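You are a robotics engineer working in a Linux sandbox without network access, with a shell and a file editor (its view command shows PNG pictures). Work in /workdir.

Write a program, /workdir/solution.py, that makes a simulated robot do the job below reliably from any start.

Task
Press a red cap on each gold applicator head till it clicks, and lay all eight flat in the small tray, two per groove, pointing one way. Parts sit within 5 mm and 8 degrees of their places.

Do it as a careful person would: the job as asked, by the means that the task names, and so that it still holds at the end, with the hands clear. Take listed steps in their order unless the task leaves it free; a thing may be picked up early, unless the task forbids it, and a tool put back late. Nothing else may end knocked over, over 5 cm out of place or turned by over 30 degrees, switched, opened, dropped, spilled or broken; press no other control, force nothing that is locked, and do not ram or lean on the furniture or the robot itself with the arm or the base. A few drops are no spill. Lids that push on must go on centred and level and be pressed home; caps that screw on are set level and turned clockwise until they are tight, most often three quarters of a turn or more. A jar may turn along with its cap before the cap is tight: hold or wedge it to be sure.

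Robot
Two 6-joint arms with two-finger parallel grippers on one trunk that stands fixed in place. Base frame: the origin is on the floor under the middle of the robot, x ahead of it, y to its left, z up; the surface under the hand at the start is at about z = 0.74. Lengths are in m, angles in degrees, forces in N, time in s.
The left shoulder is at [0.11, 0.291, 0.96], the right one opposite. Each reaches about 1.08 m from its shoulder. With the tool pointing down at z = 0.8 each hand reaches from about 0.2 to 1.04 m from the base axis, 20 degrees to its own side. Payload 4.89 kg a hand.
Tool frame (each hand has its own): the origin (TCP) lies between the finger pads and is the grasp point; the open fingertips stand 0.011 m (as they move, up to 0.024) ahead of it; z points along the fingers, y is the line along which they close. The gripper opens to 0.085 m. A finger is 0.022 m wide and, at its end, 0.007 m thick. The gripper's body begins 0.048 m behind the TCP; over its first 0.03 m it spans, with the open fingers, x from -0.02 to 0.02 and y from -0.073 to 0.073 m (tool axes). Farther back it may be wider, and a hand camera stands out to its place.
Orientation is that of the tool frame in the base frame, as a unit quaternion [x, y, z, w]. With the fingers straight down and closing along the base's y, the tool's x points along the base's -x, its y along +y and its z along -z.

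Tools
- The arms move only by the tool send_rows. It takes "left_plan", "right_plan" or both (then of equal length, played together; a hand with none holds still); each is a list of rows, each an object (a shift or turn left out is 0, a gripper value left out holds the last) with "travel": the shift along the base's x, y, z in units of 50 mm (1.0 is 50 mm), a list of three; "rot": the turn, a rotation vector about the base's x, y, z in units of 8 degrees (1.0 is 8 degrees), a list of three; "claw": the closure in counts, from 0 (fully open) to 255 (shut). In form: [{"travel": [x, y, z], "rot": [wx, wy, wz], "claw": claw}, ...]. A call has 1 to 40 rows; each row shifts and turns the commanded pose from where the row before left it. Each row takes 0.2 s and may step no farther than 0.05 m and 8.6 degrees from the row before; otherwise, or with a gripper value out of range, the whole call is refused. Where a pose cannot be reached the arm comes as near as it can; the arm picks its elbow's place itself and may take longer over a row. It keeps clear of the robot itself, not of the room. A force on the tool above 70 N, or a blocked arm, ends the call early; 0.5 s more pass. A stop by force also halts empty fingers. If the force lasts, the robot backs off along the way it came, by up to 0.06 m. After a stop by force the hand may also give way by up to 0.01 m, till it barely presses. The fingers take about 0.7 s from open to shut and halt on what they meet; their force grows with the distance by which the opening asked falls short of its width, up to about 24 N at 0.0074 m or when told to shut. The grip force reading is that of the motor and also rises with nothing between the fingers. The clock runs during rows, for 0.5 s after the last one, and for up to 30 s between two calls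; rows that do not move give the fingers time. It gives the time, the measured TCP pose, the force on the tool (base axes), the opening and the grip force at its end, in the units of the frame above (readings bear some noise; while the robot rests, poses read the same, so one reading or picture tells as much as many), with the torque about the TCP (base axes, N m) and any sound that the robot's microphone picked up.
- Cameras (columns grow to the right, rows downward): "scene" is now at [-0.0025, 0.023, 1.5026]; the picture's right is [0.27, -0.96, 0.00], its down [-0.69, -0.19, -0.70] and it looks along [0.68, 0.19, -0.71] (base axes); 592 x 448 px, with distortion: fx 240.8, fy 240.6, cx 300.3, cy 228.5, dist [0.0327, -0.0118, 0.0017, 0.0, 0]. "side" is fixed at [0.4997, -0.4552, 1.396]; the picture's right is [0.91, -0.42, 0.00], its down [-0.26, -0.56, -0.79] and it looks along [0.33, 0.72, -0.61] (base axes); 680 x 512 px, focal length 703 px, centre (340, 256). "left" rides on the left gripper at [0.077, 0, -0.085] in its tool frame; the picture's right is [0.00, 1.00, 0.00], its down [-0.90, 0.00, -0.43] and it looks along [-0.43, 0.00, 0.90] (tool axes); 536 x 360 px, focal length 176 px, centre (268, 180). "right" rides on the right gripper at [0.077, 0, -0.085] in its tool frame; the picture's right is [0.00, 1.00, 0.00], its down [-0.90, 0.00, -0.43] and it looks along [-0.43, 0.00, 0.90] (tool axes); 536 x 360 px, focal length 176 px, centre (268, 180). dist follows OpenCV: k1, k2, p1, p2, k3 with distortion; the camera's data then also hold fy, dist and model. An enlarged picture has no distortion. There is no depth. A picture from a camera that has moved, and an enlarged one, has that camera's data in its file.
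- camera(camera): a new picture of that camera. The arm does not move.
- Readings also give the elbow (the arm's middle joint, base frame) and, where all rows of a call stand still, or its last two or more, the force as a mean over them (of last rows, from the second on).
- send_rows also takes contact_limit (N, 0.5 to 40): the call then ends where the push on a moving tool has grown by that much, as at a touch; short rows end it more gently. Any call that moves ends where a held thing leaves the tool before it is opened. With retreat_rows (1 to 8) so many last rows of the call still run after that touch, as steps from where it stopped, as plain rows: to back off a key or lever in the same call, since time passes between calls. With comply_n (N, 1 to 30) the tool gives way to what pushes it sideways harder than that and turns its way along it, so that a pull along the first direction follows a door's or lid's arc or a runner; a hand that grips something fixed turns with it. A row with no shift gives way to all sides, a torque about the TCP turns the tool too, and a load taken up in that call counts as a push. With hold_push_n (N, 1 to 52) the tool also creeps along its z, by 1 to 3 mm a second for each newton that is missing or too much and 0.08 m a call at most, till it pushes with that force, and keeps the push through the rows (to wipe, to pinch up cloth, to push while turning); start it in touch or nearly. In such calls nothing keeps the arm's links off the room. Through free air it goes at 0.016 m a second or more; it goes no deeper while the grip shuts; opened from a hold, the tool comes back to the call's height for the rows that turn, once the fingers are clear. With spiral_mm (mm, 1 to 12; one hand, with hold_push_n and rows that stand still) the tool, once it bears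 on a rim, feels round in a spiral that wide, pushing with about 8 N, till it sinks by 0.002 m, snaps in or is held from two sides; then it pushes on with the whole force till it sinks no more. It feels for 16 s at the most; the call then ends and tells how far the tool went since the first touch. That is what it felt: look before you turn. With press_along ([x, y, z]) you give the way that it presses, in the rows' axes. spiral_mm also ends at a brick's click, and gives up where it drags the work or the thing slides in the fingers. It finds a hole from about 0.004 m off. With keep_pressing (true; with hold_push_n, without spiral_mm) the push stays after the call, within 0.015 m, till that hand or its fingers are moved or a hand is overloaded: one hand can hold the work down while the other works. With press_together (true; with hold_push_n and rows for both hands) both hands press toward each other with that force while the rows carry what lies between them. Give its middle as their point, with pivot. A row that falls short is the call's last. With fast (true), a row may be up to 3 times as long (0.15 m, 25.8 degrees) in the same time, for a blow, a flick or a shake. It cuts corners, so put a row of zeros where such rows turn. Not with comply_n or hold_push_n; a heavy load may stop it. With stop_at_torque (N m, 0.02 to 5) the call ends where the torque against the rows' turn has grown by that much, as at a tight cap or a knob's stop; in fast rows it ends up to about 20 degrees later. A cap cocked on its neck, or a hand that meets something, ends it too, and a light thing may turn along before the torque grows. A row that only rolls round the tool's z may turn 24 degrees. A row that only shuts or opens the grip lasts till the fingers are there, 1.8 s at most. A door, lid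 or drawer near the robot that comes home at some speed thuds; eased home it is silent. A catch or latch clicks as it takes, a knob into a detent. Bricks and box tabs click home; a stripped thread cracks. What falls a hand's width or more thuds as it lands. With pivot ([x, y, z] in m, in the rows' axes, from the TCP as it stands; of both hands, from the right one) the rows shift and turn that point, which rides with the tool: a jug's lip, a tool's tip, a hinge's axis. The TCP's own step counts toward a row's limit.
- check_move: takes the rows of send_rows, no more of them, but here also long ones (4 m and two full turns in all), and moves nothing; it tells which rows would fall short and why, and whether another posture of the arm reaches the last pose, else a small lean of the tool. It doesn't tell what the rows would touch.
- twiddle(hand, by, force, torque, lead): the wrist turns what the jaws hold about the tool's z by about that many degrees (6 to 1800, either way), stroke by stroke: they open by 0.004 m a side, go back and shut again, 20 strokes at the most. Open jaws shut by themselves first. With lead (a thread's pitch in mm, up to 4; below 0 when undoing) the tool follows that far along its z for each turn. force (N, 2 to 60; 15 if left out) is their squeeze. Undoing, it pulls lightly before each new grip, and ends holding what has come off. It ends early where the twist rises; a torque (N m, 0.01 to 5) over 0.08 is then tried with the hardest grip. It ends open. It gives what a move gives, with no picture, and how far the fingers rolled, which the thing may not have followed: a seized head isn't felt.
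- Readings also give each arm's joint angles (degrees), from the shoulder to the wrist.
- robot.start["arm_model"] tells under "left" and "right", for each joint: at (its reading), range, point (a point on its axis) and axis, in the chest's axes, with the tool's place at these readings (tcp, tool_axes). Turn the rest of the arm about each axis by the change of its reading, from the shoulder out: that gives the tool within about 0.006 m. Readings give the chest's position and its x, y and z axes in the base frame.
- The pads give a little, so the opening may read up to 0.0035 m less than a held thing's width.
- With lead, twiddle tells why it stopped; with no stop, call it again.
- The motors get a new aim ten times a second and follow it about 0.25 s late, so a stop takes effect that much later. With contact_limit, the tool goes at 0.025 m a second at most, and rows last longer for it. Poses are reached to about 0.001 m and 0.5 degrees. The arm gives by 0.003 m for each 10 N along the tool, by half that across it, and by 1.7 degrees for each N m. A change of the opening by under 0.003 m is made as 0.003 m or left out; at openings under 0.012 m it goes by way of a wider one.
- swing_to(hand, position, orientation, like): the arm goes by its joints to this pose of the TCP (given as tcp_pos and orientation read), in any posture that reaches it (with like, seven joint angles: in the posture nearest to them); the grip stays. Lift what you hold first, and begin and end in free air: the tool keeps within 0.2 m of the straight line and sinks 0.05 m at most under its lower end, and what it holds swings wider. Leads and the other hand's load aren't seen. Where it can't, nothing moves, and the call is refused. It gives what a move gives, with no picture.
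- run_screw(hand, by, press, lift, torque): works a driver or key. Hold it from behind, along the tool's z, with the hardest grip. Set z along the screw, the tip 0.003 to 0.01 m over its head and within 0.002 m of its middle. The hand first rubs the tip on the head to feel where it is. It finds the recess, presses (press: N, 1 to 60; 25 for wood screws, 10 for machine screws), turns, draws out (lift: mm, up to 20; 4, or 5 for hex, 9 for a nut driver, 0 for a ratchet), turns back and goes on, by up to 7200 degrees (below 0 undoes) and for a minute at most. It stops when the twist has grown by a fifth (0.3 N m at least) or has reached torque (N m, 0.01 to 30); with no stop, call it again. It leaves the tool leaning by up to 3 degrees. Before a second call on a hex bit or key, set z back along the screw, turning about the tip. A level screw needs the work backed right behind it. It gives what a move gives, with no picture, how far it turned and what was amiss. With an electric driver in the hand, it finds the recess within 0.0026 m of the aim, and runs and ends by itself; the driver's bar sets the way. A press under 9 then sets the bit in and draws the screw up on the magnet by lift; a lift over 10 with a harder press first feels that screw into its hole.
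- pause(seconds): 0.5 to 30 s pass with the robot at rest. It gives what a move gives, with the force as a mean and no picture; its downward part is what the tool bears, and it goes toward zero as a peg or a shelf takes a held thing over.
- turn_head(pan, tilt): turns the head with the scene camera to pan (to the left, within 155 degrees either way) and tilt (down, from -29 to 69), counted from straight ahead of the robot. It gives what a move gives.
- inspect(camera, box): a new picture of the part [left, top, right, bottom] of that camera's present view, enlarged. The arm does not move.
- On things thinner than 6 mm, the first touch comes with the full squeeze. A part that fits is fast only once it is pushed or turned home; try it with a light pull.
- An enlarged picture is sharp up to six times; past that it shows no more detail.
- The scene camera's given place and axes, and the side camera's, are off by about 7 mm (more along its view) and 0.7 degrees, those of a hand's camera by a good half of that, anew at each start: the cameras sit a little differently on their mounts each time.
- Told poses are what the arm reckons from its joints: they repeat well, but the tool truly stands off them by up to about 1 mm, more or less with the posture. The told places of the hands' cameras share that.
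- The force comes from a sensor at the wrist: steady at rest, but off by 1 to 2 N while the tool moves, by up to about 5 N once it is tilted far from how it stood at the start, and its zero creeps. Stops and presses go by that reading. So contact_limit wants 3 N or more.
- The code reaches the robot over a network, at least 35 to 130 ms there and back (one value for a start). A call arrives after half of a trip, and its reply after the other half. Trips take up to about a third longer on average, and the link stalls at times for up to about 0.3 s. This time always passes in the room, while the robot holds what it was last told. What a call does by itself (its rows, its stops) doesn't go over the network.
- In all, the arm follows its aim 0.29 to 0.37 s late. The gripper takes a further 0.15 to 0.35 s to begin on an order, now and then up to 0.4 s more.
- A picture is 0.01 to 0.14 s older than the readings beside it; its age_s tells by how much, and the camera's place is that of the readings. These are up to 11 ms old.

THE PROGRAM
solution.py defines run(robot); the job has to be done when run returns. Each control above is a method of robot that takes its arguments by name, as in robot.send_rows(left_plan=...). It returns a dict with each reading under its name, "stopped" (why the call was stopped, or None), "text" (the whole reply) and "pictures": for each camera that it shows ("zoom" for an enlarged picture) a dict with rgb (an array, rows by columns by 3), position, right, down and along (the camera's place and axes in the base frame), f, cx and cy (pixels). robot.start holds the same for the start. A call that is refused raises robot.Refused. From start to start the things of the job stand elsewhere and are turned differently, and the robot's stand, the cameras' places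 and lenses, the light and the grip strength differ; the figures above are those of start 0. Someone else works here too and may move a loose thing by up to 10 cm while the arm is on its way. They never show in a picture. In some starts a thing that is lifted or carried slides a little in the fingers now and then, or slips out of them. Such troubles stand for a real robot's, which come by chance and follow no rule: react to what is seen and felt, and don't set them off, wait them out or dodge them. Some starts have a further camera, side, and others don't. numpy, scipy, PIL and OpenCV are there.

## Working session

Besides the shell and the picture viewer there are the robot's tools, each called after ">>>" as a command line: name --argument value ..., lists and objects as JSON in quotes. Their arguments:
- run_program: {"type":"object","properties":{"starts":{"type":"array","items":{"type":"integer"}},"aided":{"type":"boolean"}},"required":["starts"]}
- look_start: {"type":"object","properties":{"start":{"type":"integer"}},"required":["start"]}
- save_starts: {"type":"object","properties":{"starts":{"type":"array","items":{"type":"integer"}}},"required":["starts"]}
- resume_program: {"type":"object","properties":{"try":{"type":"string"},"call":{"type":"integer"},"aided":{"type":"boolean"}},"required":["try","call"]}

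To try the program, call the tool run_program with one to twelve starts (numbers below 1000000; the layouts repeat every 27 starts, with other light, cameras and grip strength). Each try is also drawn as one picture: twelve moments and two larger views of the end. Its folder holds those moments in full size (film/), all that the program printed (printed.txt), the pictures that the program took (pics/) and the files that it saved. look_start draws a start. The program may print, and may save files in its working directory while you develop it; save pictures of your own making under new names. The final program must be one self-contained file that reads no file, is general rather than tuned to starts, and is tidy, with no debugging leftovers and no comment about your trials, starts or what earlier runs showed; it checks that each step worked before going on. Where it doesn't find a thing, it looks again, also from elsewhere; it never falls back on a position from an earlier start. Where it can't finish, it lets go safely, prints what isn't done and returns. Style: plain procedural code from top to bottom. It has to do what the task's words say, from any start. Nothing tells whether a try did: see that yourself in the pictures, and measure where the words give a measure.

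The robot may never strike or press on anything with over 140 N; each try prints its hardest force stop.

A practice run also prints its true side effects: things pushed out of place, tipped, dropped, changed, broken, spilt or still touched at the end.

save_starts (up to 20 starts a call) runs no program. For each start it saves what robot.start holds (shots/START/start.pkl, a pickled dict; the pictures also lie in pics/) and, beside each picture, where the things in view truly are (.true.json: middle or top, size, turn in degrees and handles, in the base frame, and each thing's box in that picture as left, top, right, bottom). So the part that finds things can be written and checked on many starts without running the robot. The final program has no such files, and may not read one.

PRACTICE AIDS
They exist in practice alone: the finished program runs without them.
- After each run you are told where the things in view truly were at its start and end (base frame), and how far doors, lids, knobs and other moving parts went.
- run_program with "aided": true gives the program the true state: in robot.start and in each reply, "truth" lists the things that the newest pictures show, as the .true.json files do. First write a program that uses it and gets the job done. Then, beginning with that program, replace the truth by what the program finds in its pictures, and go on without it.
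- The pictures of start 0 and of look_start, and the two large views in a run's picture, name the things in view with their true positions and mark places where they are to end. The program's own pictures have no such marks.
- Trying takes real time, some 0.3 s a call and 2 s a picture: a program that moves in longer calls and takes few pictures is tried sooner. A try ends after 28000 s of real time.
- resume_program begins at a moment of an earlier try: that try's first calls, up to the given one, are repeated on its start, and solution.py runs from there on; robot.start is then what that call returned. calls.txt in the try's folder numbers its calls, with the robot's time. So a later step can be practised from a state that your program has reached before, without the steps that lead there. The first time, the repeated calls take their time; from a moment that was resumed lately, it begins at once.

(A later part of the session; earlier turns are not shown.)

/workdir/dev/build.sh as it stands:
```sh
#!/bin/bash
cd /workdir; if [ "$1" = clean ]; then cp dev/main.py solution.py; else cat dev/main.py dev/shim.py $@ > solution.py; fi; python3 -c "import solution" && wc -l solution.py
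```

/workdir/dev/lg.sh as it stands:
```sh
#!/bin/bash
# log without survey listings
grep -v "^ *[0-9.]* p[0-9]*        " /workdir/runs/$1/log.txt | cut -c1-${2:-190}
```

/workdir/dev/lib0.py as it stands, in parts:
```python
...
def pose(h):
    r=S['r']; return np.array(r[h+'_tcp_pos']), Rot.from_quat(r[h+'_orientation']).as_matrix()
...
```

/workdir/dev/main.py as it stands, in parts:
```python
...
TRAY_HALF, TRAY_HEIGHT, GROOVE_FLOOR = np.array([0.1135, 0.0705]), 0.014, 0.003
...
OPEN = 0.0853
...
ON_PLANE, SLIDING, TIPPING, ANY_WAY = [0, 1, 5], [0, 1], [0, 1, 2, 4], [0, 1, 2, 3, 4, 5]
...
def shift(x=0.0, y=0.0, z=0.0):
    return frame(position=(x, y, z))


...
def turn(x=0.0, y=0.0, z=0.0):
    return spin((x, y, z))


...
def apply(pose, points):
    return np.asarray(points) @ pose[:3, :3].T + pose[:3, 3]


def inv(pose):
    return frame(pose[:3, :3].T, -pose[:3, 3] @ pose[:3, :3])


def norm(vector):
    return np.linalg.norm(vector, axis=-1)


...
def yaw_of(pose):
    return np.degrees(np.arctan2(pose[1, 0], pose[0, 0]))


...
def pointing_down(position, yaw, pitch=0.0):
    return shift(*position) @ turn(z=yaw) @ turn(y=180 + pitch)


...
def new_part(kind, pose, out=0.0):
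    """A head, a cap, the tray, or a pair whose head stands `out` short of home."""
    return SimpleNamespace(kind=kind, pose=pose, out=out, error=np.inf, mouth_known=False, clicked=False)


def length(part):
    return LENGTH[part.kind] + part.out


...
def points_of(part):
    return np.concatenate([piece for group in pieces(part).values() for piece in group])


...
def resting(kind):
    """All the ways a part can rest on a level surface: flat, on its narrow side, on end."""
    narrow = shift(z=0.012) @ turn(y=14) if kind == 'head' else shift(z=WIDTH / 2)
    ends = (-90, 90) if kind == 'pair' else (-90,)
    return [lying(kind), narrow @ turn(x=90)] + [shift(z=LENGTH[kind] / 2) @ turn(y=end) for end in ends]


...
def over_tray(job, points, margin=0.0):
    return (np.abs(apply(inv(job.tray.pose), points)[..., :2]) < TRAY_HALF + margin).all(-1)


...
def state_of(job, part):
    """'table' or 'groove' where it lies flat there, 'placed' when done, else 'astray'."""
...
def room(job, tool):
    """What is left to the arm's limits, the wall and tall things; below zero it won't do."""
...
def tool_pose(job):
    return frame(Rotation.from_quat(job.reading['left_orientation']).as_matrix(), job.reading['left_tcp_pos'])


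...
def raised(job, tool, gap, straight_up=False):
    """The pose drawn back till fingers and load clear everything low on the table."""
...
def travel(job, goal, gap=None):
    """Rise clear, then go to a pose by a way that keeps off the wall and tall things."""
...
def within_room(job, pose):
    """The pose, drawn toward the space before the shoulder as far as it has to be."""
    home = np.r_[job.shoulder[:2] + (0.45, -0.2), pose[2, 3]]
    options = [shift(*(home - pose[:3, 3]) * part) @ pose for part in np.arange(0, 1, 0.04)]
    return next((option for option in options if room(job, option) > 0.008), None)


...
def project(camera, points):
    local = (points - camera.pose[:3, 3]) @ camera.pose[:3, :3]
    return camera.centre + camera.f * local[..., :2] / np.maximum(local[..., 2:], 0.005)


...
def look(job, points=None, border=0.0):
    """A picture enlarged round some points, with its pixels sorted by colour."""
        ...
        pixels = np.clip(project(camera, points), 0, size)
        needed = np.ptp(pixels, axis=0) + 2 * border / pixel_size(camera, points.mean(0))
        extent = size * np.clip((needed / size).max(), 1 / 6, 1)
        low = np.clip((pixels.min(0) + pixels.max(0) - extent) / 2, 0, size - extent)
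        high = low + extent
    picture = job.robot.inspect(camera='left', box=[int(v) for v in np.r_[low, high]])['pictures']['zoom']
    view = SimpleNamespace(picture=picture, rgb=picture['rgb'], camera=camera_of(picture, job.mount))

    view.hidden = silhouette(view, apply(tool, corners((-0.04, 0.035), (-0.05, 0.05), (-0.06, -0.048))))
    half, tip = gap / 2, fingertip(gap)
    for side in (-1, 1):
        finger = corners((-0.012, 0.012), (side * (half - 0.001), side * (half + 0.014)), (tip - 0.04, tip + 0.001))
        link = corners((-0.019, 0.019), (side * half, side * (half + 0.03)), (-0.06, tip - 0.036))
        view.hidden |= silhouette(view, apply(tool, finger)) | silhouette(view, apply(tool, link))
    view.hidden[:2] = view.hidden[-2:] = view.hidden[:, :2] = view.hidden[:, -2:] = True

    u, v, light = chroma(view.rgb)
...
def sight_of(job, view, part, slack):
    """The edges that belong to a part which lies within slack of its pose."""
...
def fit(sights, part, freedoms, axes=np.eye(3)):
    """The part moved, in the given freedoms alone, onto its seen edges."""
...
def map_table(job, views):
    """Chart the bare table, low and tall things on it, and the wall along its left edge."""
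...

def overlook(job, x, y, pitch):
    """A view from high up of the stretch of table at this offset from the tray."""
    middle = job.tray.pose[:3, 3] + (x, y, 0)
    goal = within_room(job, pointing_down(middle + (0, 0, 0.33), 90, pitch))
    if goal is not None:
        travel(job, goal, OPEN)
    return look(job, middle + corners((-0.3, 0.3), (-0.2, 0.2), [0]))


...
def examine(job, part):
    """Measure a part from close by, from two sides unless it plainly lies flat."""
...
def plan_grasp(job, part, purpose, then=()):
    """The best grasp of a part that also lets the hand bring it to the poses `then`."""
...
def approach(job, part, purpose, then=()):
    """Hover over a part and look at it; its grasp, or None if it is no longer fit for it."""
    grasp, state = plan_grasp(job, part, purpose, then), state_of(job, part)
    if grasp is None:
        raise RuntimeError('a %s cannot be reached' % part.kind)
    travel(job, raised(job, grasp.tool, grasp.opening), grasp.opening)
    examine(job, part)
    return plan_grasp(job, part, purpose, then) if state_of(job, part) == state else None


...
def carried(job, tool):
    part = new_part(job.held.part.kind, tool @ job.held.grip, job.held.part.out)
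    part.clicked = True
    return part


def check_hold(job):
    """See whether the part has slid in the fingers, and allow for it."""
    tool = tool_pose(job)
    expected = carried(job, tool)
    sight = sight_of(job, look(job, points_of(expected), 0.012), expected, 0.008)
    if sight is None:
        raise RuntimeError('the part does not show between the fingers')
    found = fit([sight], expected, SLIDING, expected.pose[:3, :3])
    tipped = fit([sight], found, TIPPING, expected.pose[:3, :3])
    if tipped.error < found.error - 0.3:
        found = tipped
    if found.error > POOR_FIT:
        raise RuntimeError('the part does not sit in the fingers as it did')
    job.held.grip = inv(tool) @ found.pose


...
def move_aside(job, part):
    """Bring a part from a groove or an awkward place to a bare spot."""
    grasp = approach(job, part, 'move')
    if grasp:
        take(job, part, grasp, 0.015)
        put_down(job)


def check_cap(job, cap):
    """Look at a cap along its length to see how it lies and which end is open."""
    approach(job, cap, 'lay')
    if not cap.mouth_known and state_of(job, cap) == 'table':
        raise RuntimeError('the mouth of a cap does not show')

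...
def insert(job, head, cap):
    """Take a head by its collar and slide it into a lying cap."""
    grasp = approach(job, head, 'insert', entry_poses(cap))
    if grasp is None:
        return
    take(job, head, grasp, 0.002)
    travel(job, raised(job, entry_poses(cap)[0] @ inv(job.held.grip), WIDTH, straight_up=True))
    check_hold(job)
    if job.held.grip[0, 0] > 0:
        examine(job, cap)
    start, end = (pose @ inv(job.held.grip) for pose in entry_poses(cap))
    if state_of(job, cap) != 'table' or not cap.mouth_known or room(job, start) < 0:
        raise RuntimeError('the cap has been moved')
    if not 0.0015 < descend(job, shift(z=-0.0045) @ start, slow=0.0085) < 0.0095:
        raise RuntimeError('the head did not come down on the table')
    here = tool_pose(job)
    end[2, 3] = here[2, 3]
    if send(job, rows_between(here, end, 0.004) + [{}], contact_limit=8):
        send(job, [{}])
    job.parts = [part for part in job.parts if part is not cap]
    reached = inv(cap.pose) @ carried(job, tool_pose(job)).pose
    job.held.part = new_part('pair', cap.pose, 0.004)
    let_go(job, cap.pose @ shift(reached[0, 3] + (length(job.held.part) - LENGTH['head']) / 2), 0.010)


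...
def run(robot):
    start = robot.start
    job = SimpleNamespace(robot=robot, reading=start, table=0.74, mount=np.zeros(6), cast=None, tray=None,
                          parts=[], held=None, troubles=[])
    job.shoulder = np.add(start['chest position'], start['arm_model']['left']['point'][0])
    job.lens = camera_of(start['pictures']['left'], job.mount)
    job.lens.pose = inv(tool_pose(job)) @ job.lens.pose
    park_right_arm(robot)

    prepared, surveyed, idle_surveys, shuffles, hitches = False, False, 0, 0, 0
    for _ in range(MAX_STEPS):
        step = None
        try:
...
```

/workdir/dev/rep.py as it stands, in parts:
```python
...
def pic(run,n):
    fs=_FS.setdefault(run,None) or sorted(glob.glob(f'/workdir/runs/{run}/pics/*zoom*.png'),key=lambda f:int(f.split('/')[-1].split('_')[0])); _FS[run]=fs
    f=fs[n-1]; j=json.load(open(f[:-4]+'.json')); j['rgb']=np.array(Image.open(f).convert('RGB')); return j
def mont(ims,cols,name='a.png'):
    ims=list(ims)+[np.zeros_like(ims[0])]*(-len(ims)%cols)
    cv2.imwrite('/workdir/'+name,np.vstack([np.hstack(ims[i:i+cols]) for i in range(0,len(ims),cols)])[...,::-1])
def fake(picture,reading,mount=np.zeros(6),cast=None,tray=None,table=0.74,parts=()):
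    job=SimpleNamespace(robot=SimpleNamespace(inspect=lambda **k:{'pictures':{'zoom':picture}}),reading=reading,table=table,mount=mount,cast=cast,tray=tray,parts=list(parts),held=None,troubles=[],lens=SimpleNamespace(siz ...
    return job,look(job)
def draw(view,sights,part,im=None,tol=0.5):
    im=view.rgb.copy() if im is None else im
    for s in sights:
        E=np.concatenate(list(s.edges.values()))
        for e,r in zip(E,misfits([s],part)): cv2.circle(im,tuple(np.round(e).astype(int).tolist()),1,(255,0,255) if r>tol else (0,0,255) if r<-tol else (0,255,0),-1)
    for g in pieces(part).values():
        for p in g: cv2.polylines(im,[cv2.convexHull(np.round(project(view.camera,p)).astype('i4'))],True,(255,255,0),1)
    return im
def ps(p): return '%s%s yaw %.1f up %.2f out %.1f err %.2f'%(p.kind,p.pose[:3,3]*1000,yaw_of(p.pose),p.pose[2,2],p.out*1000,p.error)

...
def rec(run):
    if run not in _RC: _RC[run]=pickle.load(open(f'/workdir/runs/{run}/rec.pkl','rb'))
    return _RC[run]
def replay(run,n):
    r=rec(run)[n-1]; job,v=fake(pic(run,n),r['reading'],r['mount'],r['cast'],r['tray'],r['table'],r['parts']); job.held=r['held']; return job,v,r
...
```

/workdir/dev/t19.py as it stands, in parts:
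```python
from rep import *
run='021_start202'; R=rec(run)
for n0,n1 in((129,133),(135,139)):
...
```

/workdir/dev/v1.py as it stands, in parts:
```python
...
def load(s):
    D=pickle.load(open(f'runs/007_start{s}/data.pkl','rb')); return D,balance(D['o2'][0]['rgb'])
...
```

```bash
cd /workdir/dev; cat > t20.py <<'E'
from rep import *
import time
from multiprocessing import Pool
run='021_start202'; R=rec(run)
views=[]
for n in range(129,134):
    job,v,r=replay(run,n)
    if R[n-1]['who']=='overlook': views.append(v)
r=R[133]; job.tray=r['tray']; job.parts=[p for p in r['parts'] if p.kind=='pair']
job.shoulder=np.array([.06,.42,.96])
import pickle
st=pickle.load(open('/workdir/shots/202/start.pkl','rb')); job.shoulder=np.add(st['chest position'], st['arm_model']['left']['point'][0])
map_table(job,views)
def one(i):
    g=np.random.default_rng(i)
    while True:
        kind=['head','cap','pair'][i%3]
        post=resting(kind); k=g.choice(len(post),p=np.array([8,1]+[1/(len(post)-2)]*(len(post)-2))/10)
        xy=g.uniform(-1,1,2)*(TRAY_HALF+0.035)
        on=(np.abs(xy)<TRAY_HALF).all()
        if on and (np.abs(xy)<TRAY_HALF-0.02).all(): continue
        p=new_part(kind,job.tray.pose@shift(*xy,TRAY_HEIGHT*on)@turn(z=g.uniform(0,360))@post[k])
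        if not on and over_tray(job,points_of(p)).any(): continue
        break
    old=job.parts; job.parts=old+[p]
    gr=plan_grasp(job,p,'move'); job.parts=old
    return kind,k,on,xy,yaw_of(p.pose),None if gr is None else gr.cost
with Pool(8) as P: res=P.map(one,range(600))
bad=[x for x in res if x[-1] is None]
print(len(bad),len(res))
for b in bad: print(b)
print(np.percentile([x[-1] for x in res if x[-1] is not None],[50,90,99,100]))
E
time python t20.py; nproc
```

```text
0 600
[13.74 43.65 72.45 81.14]
2
real	1m26.165s
user	2m36.616s
sys	0m0.501s
```

```bash
cd /workdir; python - <<'E'
s=open('dev/main.py').read()
old='''    if grasp is None:
        raise RuntimeError('a %s cannot be reached' % part.kind)
    travel(job, raised(job, grasp.tool, grasp.opening), grasp.opening)
    examine(job, part)
    return plan_grasp(job, part, purpose, then) if state_of(job, part) == state else None
'''
new='''    if grasp:
        travel(job, raised(job, grasp.tool, grasp.opening), grasp.opening)
    else:
        hover = within_room(job, pointing_down(part.pose[:3, 3] + (0, 0, 0.07), 0))
        if hover is None:
            raise RuntimeError('a %s cannot be reached' % part.kind)
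        travel(job, hover, OPEN)
    examine(job, part)
    return plan_grasp(job, part, purpose, then) if state_of(job, part) == state else None
'''
assert old in s
s=s.replace(old,new)
open('dev/main.py','w').write(s)
E
bash dev/lg.sh 021_start17 200 | grep -n -B14 -A3 "did not go down\|cap has been moved" | cut -c1-200
```

```text
151- 454.4 p100    gap asked 25.5 got 30.8 force 30.6
152- 461.5 p101   tray tray[844.8 182.  740. ] yaw 0.3 up 1.00 out 0.0 err 0.21 moved [0.1 1.3 0. ] 0.09  TRUE-est [1.2 0.  7. ] dyaw -0.3 tilt 0 (est 90)
153- 461.5 p102   hold pair slide [-1.4 -0.9 -0. ] turn [ 0. -0. -0.] errs [0.16, 0.69]  TRUE-est [ 1.  -0.3  0.2] dyaw -0.4 tilt 90 (est 90)
154- 465.3 p102    descend missing 0.3 err [-0.   0.4  0.3] F [-0.5, -0.4, 0.4]
155- 466.6 p102    gap asked 38.8 got 38.0 force 0.0
156- 468.2 p103   examine pair[872.2 156.  752. ] yaw -89.8 up 1.00 out 0.0 err 0.17 placed moved [0.3 0.2 0. ] 0.2   TRUE-est [ 0.8 -0.  -0. ] dyaw -0.2 tilt 90 (est 90)
157- 468.2 p103 CHECK_CAP cap[916. 360. 749.] yaw 110.3 up 1.00 out 0.0 err 0.26 table
158- 470.6 p104   examine cap[915.7 359.8 749. ] yaw 110.3 up 1.00 out 0.0 err 0.10 table moved [-0.3 -0.2  0. ] 0.0 mouth  TRUE-est [ 0.3  0.2 -0. ] dyaw -0.3 tilt 90 (est 90)
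159- 470.6 p104 INSERT head[1013.5  325.3  746.8] yaw 21.0 up 0.99 out 0.0 err 0.22 table
160- 474.3 p105   examine head[1014.8  326.3  746.8] yaw 21.5 up 0.99 out 0.0 err 0.10 table moved [1.3 1.  0. ] 0.5   TRUE-est [ 0.2 -0.3  0.2] dyaw 0.5 tilt 99 (est 99)
161- 474.3 p105   grasp cost 13.7 open 45.0 lean [ 1.8 -4.7] roll 20 room 2 q7 19.4
162- 478.0 p105    descend missing 1.0 err [ 0.3 -0.4  1. ] F [-0.2, -0.6, 0.2]
163- 479.3 p105    gap asked 25.5 got 30.8 force 30.0
164- 483.4 p106   hold head slide [ 1.6 -0.   0. ] turn [-0.  0. -0.] errs [0.24, 0.17]  TRUE-est [ 0.9 -1.5  0.6] dyaw -0.3 tilt 90 (est 90)
165: 483.4 p106 !! in insert : the cap has been moved
166- 493.1 p106    descend missing 1.6 err [-0.2 -0.3  1.7] F [0.0, -0.5, 1.3]
167- 494.4 p106    gap asked 42.8 got 42.8 force 0.1
168- 494.4 p106   put head[808.  324.  746.8] yaw -29.7 up 0.99 out 0.0 err 0.10
--
192- 594.0 p133   examine pair[913.8 363.9 749. ] yaw 112.1 up 1.00 out 6.3 err 0.12 table moved [-1.   2.2  0. ] 2.0   TRUE-est [ 0.9 -0.5 -0. ] dyaw -0.1 tilt 90 (est 90)
193- 594.0 p133   grasp cost 0.0 open 70.3 lean [ 0. -0.] roll 17 room 56 q7 14.9
194- 597.9 p133    descend missing 0.0 err [-0.6  1.   0. ] F [-0.3, -0.7, 0.2]
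195- 603.6 p133    send None ['heard: snap']
196- 603.6 p133    gap asked 0.0 got 50.4 force 39.0
197- 605.0 p133    gap asked 62.4 got 62.5 force 0.0
198- 605.0 p133 LAY pair[913.8 363.9 749. ] yaw 112.1 up 1.00 out 0.0 err 0.12 table
199- 609.2 p134   examine pair[912.7 364.7 749. ] yaw 111.9 up 1.00 out 0.0 err 0.12 table moved [-1.2  0.8  0. ] 0.2   TRUE-est [ 0.8 -0.4 -0. ] dyaw 0.1 tilt 90 (est 90)
200- 609.2 p134   grasp cost 0.0 open 45.0 lean [ 0. -0.] roll -73 room 65 q7 -72.7
201- 612.8 p134    descend missing 0.1 err [ 0.5 -0.4  0.1] F [0.1, -0.9, 0.6]
202- 614.1 p134    gap asked 25.5 got 30.8 force 29.2
203- 619.9 p135   tray tray[844.9 182.2 740. ] yaw 0.3 up 1.00 out 0.0 err 0.13 moved [0.1 0.6 0. ] 0.03  TRUE-est [ 1.1 -0.2  7. ] dyaw -0.3 tilt 0 (est 90)
204- 619.9 p136   hold pair slide [ 0.6 -0.4  0. ] turn [-0.  0.  0.] errs [0.58, 0.45]  TRUE-est [ 0.9  2.  -0.1] dyaw -0.3 tilt 90 (est 90)
205- 624.0 p136    descend missing 5.9 err [0.7 0.8 5.9] F [0.0, -0.2, 1.1]
206: 624.0 p136 !! in lay : the part did not go down into its groove
207- 631.3 p136    descend missing 2.1 err [0.3 0.1 2.1] F [0.1, -0.8, 0.7]
208- 632.8 p136    gap asked 42.8 got 41.9 force 0.1
209- 632.8 p136   put pair[904. 324. 749.] yaw -99.8 up 1.00 out 0.0 err 0.12
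```

```bash
cd /workdir; bash dev/lg.sh 021_start418 200 | grep -n -B10 -A12 "grip on a head" | cut -c1-200; bash dev/lg.sh 021_start320 200 | grep -n -B30 -A3 "has not helped" | cut -c1-200; cat runs/021_start320/printed.txt
```

```text
288- 769.1 p128    gap asked 25.5 got 30.8 force 23.2
289- 773.0 p128 FAULT drop pair at [714.7 247.7 784.6] over tray
290- 778.0 p128 !! in send : the part slipped out of the fingers
291- 806.3 p134 SURVEY tray[797.3 283.  741.2] yaw 0.0 up 1.00 out 0.0 err 0.17 wall [ -0.8 100. ] 0.727 {'head': 2, 'cap': 2, 'pair': 6} cpu 19.2
292- 806.3 p134 MOVE_ASIDE head[727.5 286.3 767.2] yaw 4.5 up 0.00 out 0.0 err 0.27 astray
293- 815.3 p136   examine head[726.6 283.8 767. ] yaw 5.2 up 0.79 out 0.0 err 0.47 astray moved [-0.9 -2.5 -0.2] 128.1   TRUE-est [-16.6 -12.8  -9. ] dyaw -5.2 tilt 90 (est 92)
294- 815.3 p136   grasp cost 44.6 open 65.5 lean [-15.1   0.1] roll 105 room 84 q7 168.9
295- 824.3 p136    descend missing -0.3 err [ 0.3 -0.2 -0.3] F [-0.8, -1.1, 0.5]
296- 825.6 p136    gap asked 38.5 got 38.4 force 0.0
297- 826.8 p136    gap asked 65.5 got 65.3 force 0.0
298: 826.8 p136 !! in take : the grip on a head failed
299- 856.6 p142 SURVEY tray[797.9 283.2 741.2] yaw -0.1 up 1.00 out 0.0 err 0.21 wall [  0. 100.] 0.736 {'head': 1, 'cap': 1, 'pair': 7} cpu 21.2
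300- 856.6 p142 MOVE_ASIDE pair[717.9 269.5 753.2] yaw -89.3 up 1.00 out 0.0 err 0.54 groove
301- 860.4 p143   examine pair[718.8 268.2 753.2] yaw -89.6 up 1.00 out 0.5 err 0.33 groove moved [ 0.9 -1.2  0. ] 0.4   TRUE-est [ 50.2 -13.   -1.2] dyaw -0.4 tilt 90 (est 90)
302- 860.4 p143   grasp cost 6.0 open 64.5 lean [ 0. -0.] roll 2 room 71 q7 2.4
303- 863.3 p143    descend missing -0.0 err [-0.2 -0.3 -0. ] F [-0.2, -1.1, 0.7]
304- 869.0 p143    gap asked 45.0 got 50.3 force 17.3
305- 877.5 p143    descend missing 2.4 err [ 0.3 -0.4  2.4] F [-0.1, -0.9, 1.1]
306- 878.8 p143    gap asked 62.3 got 62.1 force 0.0
307- 878.8 p143   put pair[760.  156.  750.2] yaw -179.8 up 1.00 out 0.5 err 0.33
308- 878.8 p143 SQUEEZE pair[760.  156.  750.2] yaw -179.8 up 1.00 out 0.5 err 0.33 table
309- 880.3 p144   examine pair[761.2 155.5 750.2] yaw -179.9 up 1.00 out 0.1 err 0.10 table moved [ 1.2 -0.5  0. ] 0.1   TRUE-est [11.9 95.5  1.8] dyaw -0.1 tilt 90 (est 90)
310- 880.3 p144   grasp cost 0.0 open 64.1 lean [ 0. -0.] roll -80 room 58 q7 -79.4
Hitch: the part slipped out of the fingers
Hitch: the part slipped out of the fingers
Hitch: the part slipped out of the fingers
Hitch: the part slipped out of the fingers
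Hitch: moving things aside has not helped
Hitch: a head cannot be reached
Hitch: a head is not where it was
All eight heads are capped and lie in the tray.
```

```bash
cd /workdir; bash dev/lg.sh 021_start320 200 | grep -n -B45 -A22 "cannot be reached" | cut -c1-190 | grep -v "descend\|gap asked"
```

```text
48- 192.4 p052    send None ['heard: snap']
51- 193.7 p052 MOVE_ASIDE cap[727.1 257.4 751.9] yaw -90.1 up 1.00 out 0.0 err 0.14 groove
52- 197.8 p053   examine cap[728.1 256.9 751.9] yaw -90.2 up 1.00 out 0.0 err 0.33 groove moved [ 1.  -0.5  0. ] 0.2   TRUE-est [-1.1  0.1  0.1] dyaw 0.2 tilt 90 (est 90)
53- 197.8 p053   grasp cost 6.0 open 56.0 lean [ 0. -0.] roll 2 room 72 q7 2.1
56- 203.0 p053 FAULT slide cap -2.0 1.5 -0.8
59- 212.6 p053   put cap[676.  360.  748.9] yaw -20.2 up 1.00 out 0.0 err 0.33
60- 212.6 p053 LAY pair[679.9 108.1 748.9] yaw 2.1 up 1.00 out 0.0 err 0.15 table
61- 215.9 p054   examine pair[680.6 107.9 748.9] yaw 2.0 up 1.00 out 0.0 err 0.13 table moved [ 0.7 -0.2  0. ] 0.1   TRUE-est [-0.6 -0.   0.1] dyaw -0.0 tilt 90 (est 90)
62- 215.9 p054   grasp cost 0.0 open 45.0 lean [ 0. -0.] roll 18 room 65 q7 17.6
65- 224.2 p054 FAULT drop pair at [718.1 187.2 783.6] over tray
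66- 228.8 p054 !! in send : the part slipped out of the fingers
67- 248.6 p065 SURVEY tray[646.2 229.6 739.9] yaw -0.2 up 1.00 out 0.0 err 0.24 wall [  0. 100.] 0.684 {'head': 7, 'cap': 7, 'pair': 1} cpu 8.8
68- 248.6 p065 MOVE_ASIDE pair[724.7 182.7 751.9] yaw -80.9 up 1.00 out 1.3 err 0.18 astray
69- 256.8 p067   examine pair[722.8 181.2 762.8] yaw -81.5 up 1.00 out 0.1 err 0.13 astray moved [-1.9 -1.5 10.9] 3.7   TRUE-est [-0.4 -0.2 -0. ] dyaw 0.5 tilt 88 (est 87)
70- 256.8 p067   grasp cost 0.1 open 45.0 lean [-0.3  1.8] roll 107 room 75 q7 107.5
74- 267.2 p067 FAULT slide pair -5.8 0.7 -2.1
75- 268.1 p067 FAULT drop pair at [721.9 187.6 769.4] over tray
76- 271.8 p067    (caught again)
77- 273.0 p067 !! in send : the part slipped out of the fingers
78- 291.0 p078 SURVEY tray[645.7 229.4 739.9] yaw -0.3 up 1.00 out 0.0 err 0.24 wall [  0. 100.] 0.684 {'head': 7, 'cap': 7, 'pair': 1} cpu 9.5
79- 291.0 p078 MOVE_ASIDE pair[726.4 192.  751.9] yaw -91.1 up 1.00 out 1.6 err 0.25 groove
80- 299.6 p080   examine pair[725.7 191.2 758.5] yaw -94.4 up 0.96 out 0.2 err 0.16 astray moved [-0.7 -0.8  6.6] 16.5   TRUE-est [-0.4 -0.3  0.3] dyaw 0.4 tilt 74 (est 74)
81- 299.6 p080 MOVE_ASIDE pair[725.7 191.2 758.5] yaw -94.4 up 0.96 out 0.2 err 0.16 astray
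82- 307.9 p082   examine pair[725.4 191.6 758.1] yaw -94.1 up 0.96 out 0.1 err 0.11 astray moved [-0.2  0.4 -0.4] 0.6   TRUE-est [-0.2 -0.7  0.8] dyaw 0.1 tilt 74 (est 74)
83- 307.9 p082   grasp cost 2.0 open 45.0 lean [-5.   0.8] roll -88 room 65 q7 3.3
88- 332.9 p082   put pair[700.   72.  748.9] yaw 105.9 up 1.00 out 0.1 err 0.11
89- 349.8 p094 SURVEY tray[645.8 229.4 739.9] yaw -0.3 up 1.00 out 0.0 err 0.21 wall [  0. 100.] 0.684 {'head': 7, 'cap': 7, 'pair': 1} cpu 7.7
90- 349.8 p094 FAULT tray by 67
91- 349.8 p094 MOVE_ASIDE head[818.3 225.5 746.7] yaw -0.5 up 0.99 out 0.0 err 0.47 astray
92: 349.8 p094 !! in move_aside : a head cannot be reached
93- 368.1 p107 SURVEY tray[646.3 229.3 739.9] yaw -0.3 up 1.00 out 0.0 err 0.23 wall [  0. 100.] 0.684 {'head': 7, 'cap': 7, 'pair': 1} cpu 7.7
94- 368.1 p107 SQUEEZE pair[700.4  72.5 748.9] yaw 106.0 up 1.00 out 0.0 err 0.46 table
95- 371.4 p108   examine pair[700.3  72.7 748.9] yaw 105.8 up 1.00 out 0.0 err 0.12 table moved [-0.1  0.1  0. ] 0.2   TRUE-est [-0.2  0.5  0.1] dyaw 0.2 tilt 90 (est 90)
96- 371.4 p108   grasp cost 0.0 open 64.0 lean [ 0. -0.] roll 34 room 58 q7 33.6
100- 382.1 p108 LAY pair[700.3  72.7 748.9] yaw 105.8 up 1.00 out 0.0 err 0.12 table
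101- 386.2 p109   examine pair[700.3  73.2 748.9] yaw 106.0 up 1.00 out 0.0 err 0.13 table moved [0.  0.6 0. ] 0.3   TRUE-est [-0.2 -0.1  0.1] dyaw -0.0 tilt 90 (est 90)
102- 386.2 p109   grasp cost 0.0 open 45.0 lean [ 0. -0.] roll -56 room 65 q7 -56.1
105- 396.9 p110   tray tray[646.  229.2 739.9] yaw -0.4 up 1.00 out 0.0 err 0.23 moved [-0.3 -0.1  0. ] 0.10  TRUE-est [ 0.  -0.2  7.1] dyaw 0.4 tilt 0 (est 90)
106- 396.9 p111   hold pair slide [-0.5  0.6  0. ] turn [0. 0. 0.] errs [0.16, 0.1]  TRUE-est [-0.   0.3  0.2] dyaw 0.4 tilt 90 (est 90)
109- 403.2 p112   examine pair[727.7 204.8 751.9] yaw -90.8 up 1.00 out 0.0 err 0.20 placed moved [0.9 2.4 0. ] 0.4   TRUE-est [-0.6 -0.8  1.1] dyaw 0.8 tilt 90 (est 90)
110- 403.2 p112 CHECK_CAP cap[674.2 357.4 748.9] yaw -19.9 up 1.00 out 0.0 err 0.16 table
111- 406.2 p113   examine cap[674.3 356.9 748.9] yaw -19.9 up 1.00 out 0.0 err 0.08 table moved [ 0.1 -0.5  0. ] 0.1 mouth  TRUE-est [-0.3  0.1  0.1] dyaw -0.1 tilt 90 (est 90)
112- 406.2 p113 INSERT head[756.8 389.8 746.7] yaw 161.6 up 0.99 out 0.0 err 0.17 table
113- 406.2 p113 FAULT move head by 12
114- 412.3 p114   examine head[757.3 390.  746.7] yaw 161.7 up 0.99 out 0.0 err 0.12 table moved [ 1.7 11.8  0. ] 18.5   TRUE-est [-0.3 -0.   0.3] dyaw 0.3 tilt 99 (est 99)
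```

```bash
cd /workdir; cat dev/t15.py; cat > dev/t21.py <<'E'
from rep import *
ims=[]
for a in sys.argv[1:]:
    run,n=a.split(':'); job,v,r=replay(run,int(n))
    tool=tool_pose(job); exp=carried(job,tool)
    sight=sight_of(job,v,exp,0.008)
    f=fit([sight],exp,SLIDING,exp.pose[:3,:3])
    print(a,ps(f),(inv(exp.pose)@f.pose)[:3,3]*1000)
    m=np.zeros_like(v.rgb); m[v.table]=(0,0,255); m[v.masks['white']]=255; m[v.masks['red']]=(255,0,0); m[v.masks['gold']]=(255,200,0); m[v.hidden]//=2
    ims+=[v.rgb,draw(v,[sight],f),m]
mont(ims,3)
E
cd dev; python t21.py 021_start17:136 021_start17:102
```

```text
from rep import *
ims=[]
for a in sys.argv[1:]:
    run,n=a.split(':'); n=int(n)
    job,v,r=replay(run,n); p=r['subject']; f=refit(job,v,p,0.012)
    im=v.rgb.copy()
    if f: im=draw(v,[sight_of(job,v,f,0.003)],f)
    cv2.putText(im,a,(5,20),0,0.7,(0,255,0),2); ims.append(im)
mont(ims,3)
021_start17:136 pair[870.05 206.96 784.11] yaw -89.7 up 1.00 out 0.0 err 0.58 [ 0.64 -0.44  0.  ]
021_start17:102 pair[871.97 156.31 783.82] yaw -89.6 up 1.00 out 0.0 err 0.16 [-1.44 -0.91 -0.  ]
```

View /workdir/a.png

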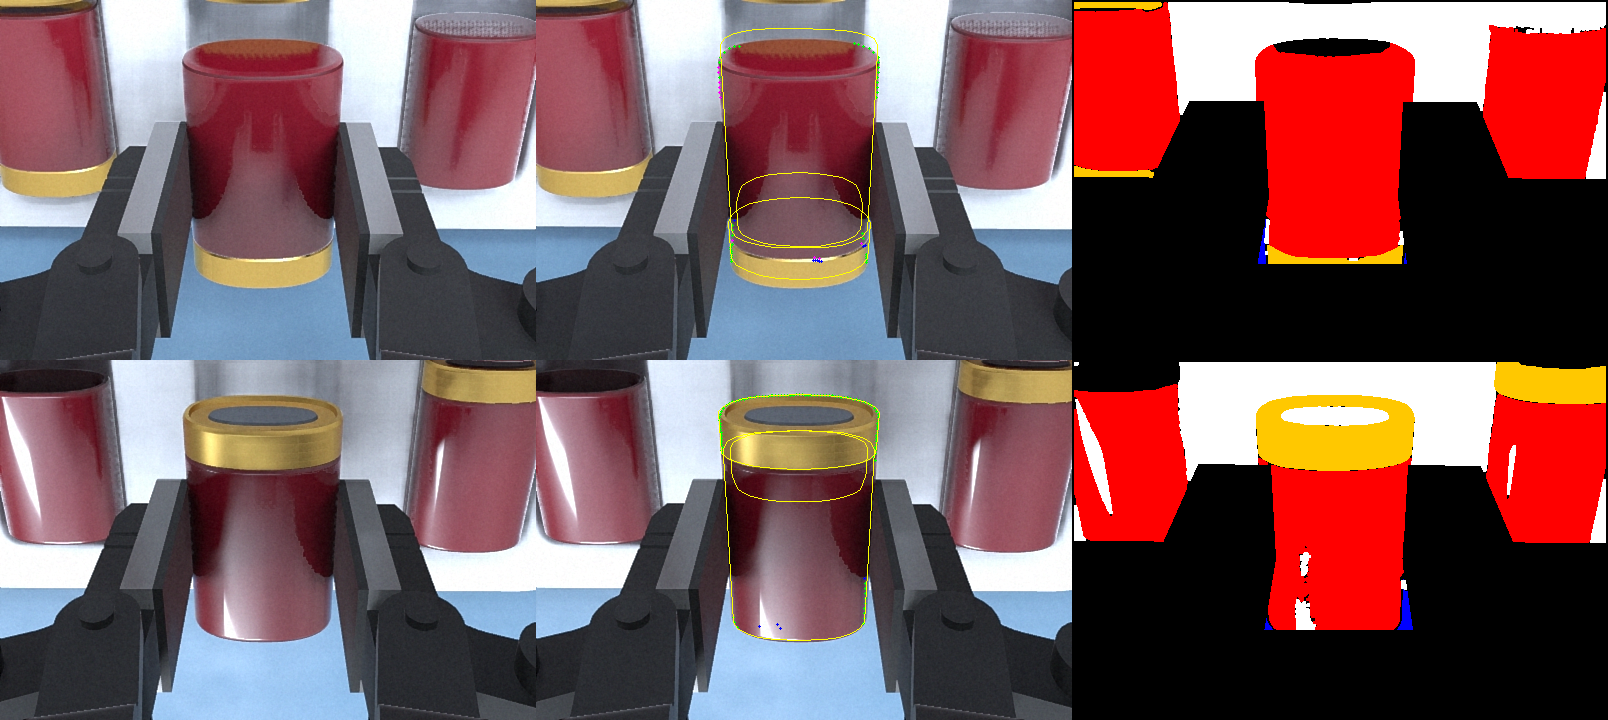

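```bash
cd /workdir/dev; cat > t22.py <<'E'
from rep import *
import pickle
ims=[]
for s in (0,7,17,202,320,434):
    st=pickle.load(open(f'/workdir/shots/{s}/start.pkl','rb'))
    job,v=fake(st['pictures']['left'],st)
    im=v.rgb.copy()
    cs=cv2.findContours(v.hidden.astype('u1'),cv2.RETR_LIST,cv2.CHAIN_APPROX_NONE)[0]
    cv2.drawContours(im,cs,-1,(255,255,0),1)
    tool=tool_pose(job)
    for x,c in((0.02,(255,0,0)),(0.025,(0,255,0)),(0.03,(0,255,255))):
        p=project(v.camera,apply(tool,[[x,-0.03,-0.048],[x,0.03,-0.048]])).round().astype(int)
        cv2.line(im,tuple(p[0].tolist()),tuple(p[1].tolist()),c,1)
    ims.append(im)
mont(ims,3)
E
python t22.py
```

```text
(no output)
```

View /workdir/a.png

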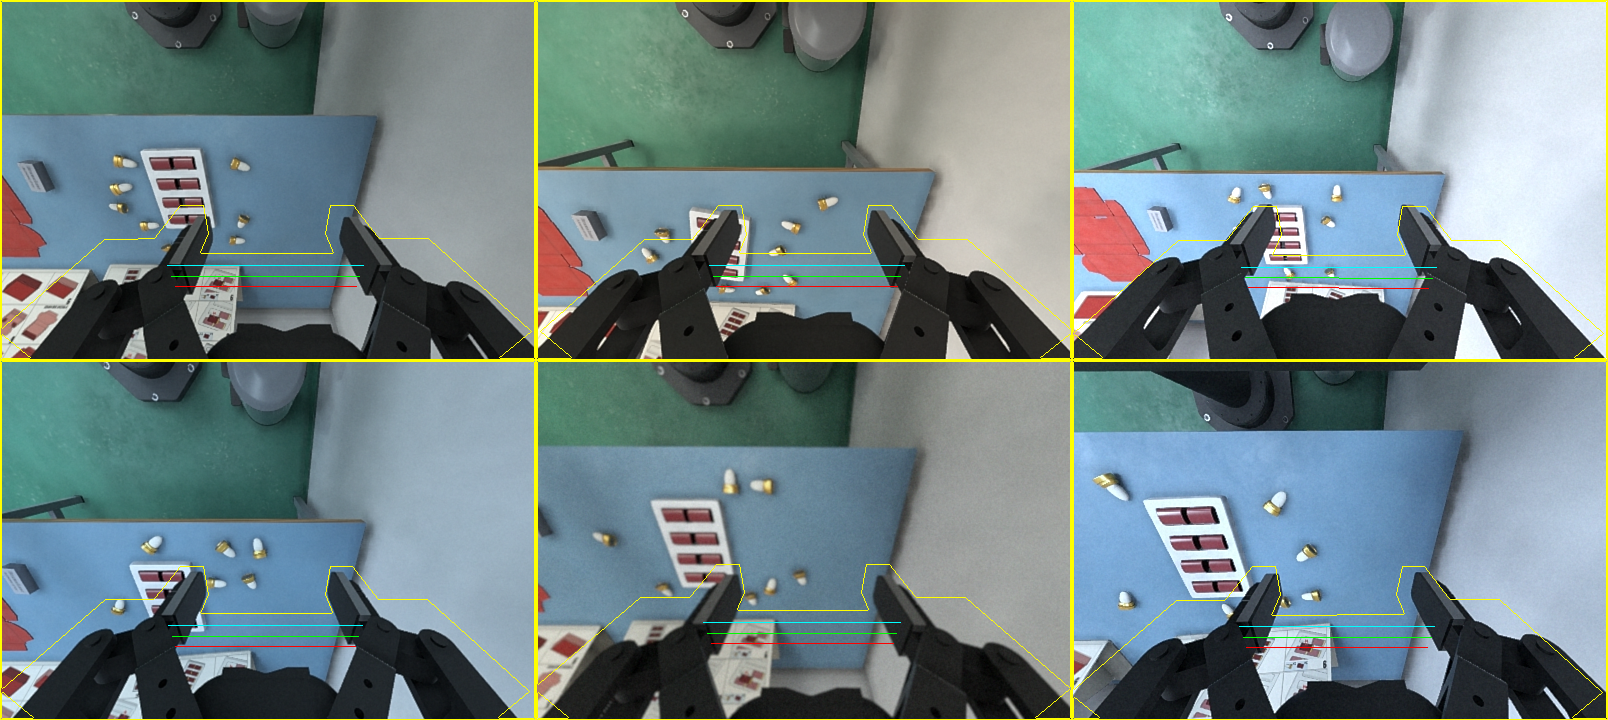

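```bash
cd /workdir/dev; cat > t23.py <<'E'
from rep import *
import os
from multiprocessing import Pool
src=open('/workdir/dev/main.py').read()
def variant(x):
    g={}; exec(src.replace('(-0.04, 0.035), (-0.05, 0.05)','(-0.04, %g), (-0.05, 0.05)'%x),g); return SimpleNamespace(**g)
V={x:variant(x) for x in (0.035,0.025)}
def one(run):
    out=[]
    for r in rec(run):
        if r['who']!='check_hold': continue
        row=[]
        for x,M in V.items():
            p=pic(run,r['n'])
            job=SimpleNamespace(robot=SimpleNamespace(inspect=lambda **k:{'pictures':{'zoom':p}}),reading=r['reading'],table=r['table'],mount=r['mount'],cast=r['cast'],tray=r['tray'],parts=r['parts'],held=r['held'],lens=SimpleNamespace(size=(536,360)))
            v=M.look(job); exp=carried(job,tool_pose(job)); s=M.sight_of(job,v,exp,0.008)
            if s is None: row.append([np.nan]*3); continue
            f=M.fit([s],exp,SLIDING,exp.pose[:3,:3])
            c=apply(f.pose,[length(f)/2-0.021,0,0]) if f.kind=='pair' else f.pose[:3,3]
            T=[t for t in r['truth'] if ('head' if f.kind=='head' else 'cap') in t['name'] and 'centre' in t]
            t=min(T,key=lambda t:norm(c-t['centre'])); d=f.pose[:3,:3].T@(t['centre']-c)*1000
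            row.append([d[0],d[1],f.error])
        out.append((run,r['n'],exp.kind,r['held'].grip[0,0]>0,np.array(row)))
    return out
runs=[d for d in sorted(os.listdir('/workdir/runs')) if d.startswith(('021_','013_')) and os.path.exists(f'/workdir/runs/{d}/rec.pkl')]
with Pool(2) as P: res=sum(P.map(one,runs),[])
for kind in('head','pair'):
  for sg in(True,False):
    A=np.array([x[4] for x in res if x[2]==kind and x[3]==sg and np.abs(x[4][:,:2]).max()<10])
    if len(A): print(kind,sg,len(A),'mean',A.mean(0).round(2).tolist(),'sd',A.std(0).round(2).tolist(),'max',np.abs(A).max(0).round(2).tolist())
for x in res:
    if np.isnan(x[4]).any() or (np.abs(x[4][0]-x[4][1]).max()>0.6): print(x[:4],x[4].round(2).tolist())
E
time python t23.py
```

```text
head True 148 mean [[0.12, -0.02, 0.17], [0.12, -0.02, 0.17]] sd [[0.76, 0.72, 0.08], [0.76, 0.72, 0.08]] max [[2.19, 1.81, 0.52], [2.19, 1.81, 0.52]]
head False 19 mean [[-0.34, -0.53, 0.23], [-0.34, -0.52, 0.25]] sd [[0.82, 0.49, 0.08], [0.82, 0.49, 0.1]] max [[1.78, 1.82, 0.39], [1.78, 1.84, 0.46]]
pair True 76 mean [[0.21, 0.03, 0.18], [0.25, 0.03, 0.17]] sd [[0.77, 0.83, 0.06], [0.72, 0.83, 0.04]] max [[2.03, 1.92, 0.58], [1.92, 1.92, 0.3]]
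pair False 66 mean [[0.25, -0.01, 0.26], [0.24, -0.0, 0.3]] sd [[0.82, 0.75, 0.1], [0.83, 0.75, 0.11]] max [[1.81, 1.94, 0.56], [1.81, 1.94, 0.56]]
('021_start17', 136, 'pair', np.True_) [[-2.03, 0.94, 0.58], [0.52, 0.8, 0.19]]
real	0m38.539s
user	0m57.950s
sys	0m1.128s
```

```bash
cd /workdir; python - <<'E'
s=open('dev/main.py').read()
for old,new in [('(-0.04, 0.035), (-0.05, 0.05)','(-0.04, 0.025), (-0.05, 0.05)'),
('''or room(job, start) < 0:
        raise RuntimeError('the cap has been moved')''','''or room(job, start) < -0.004:
        raise RuntimeError('the cap does not lie ready for the head')''')]:
    assert old in s; s=s.replace(old,new)
open('dev/main.py','w').write(s)
E
cat dev/build.sh; bash dev/build.sh dev/faults.py; python -c "import ast;ast.parse(open('solution.py').read())"; wc -l solution.py
```

```text
#!/bin/bash
cd /workdir; if [ "$1" = clean ]; then cp dev/main.py solution.py; else cat dev/main.py dev/shim.py $@ > solution.py; fi; python3 -c "import solution" && wc -l solution.py
1419 solution.py
1419 solution.py
```

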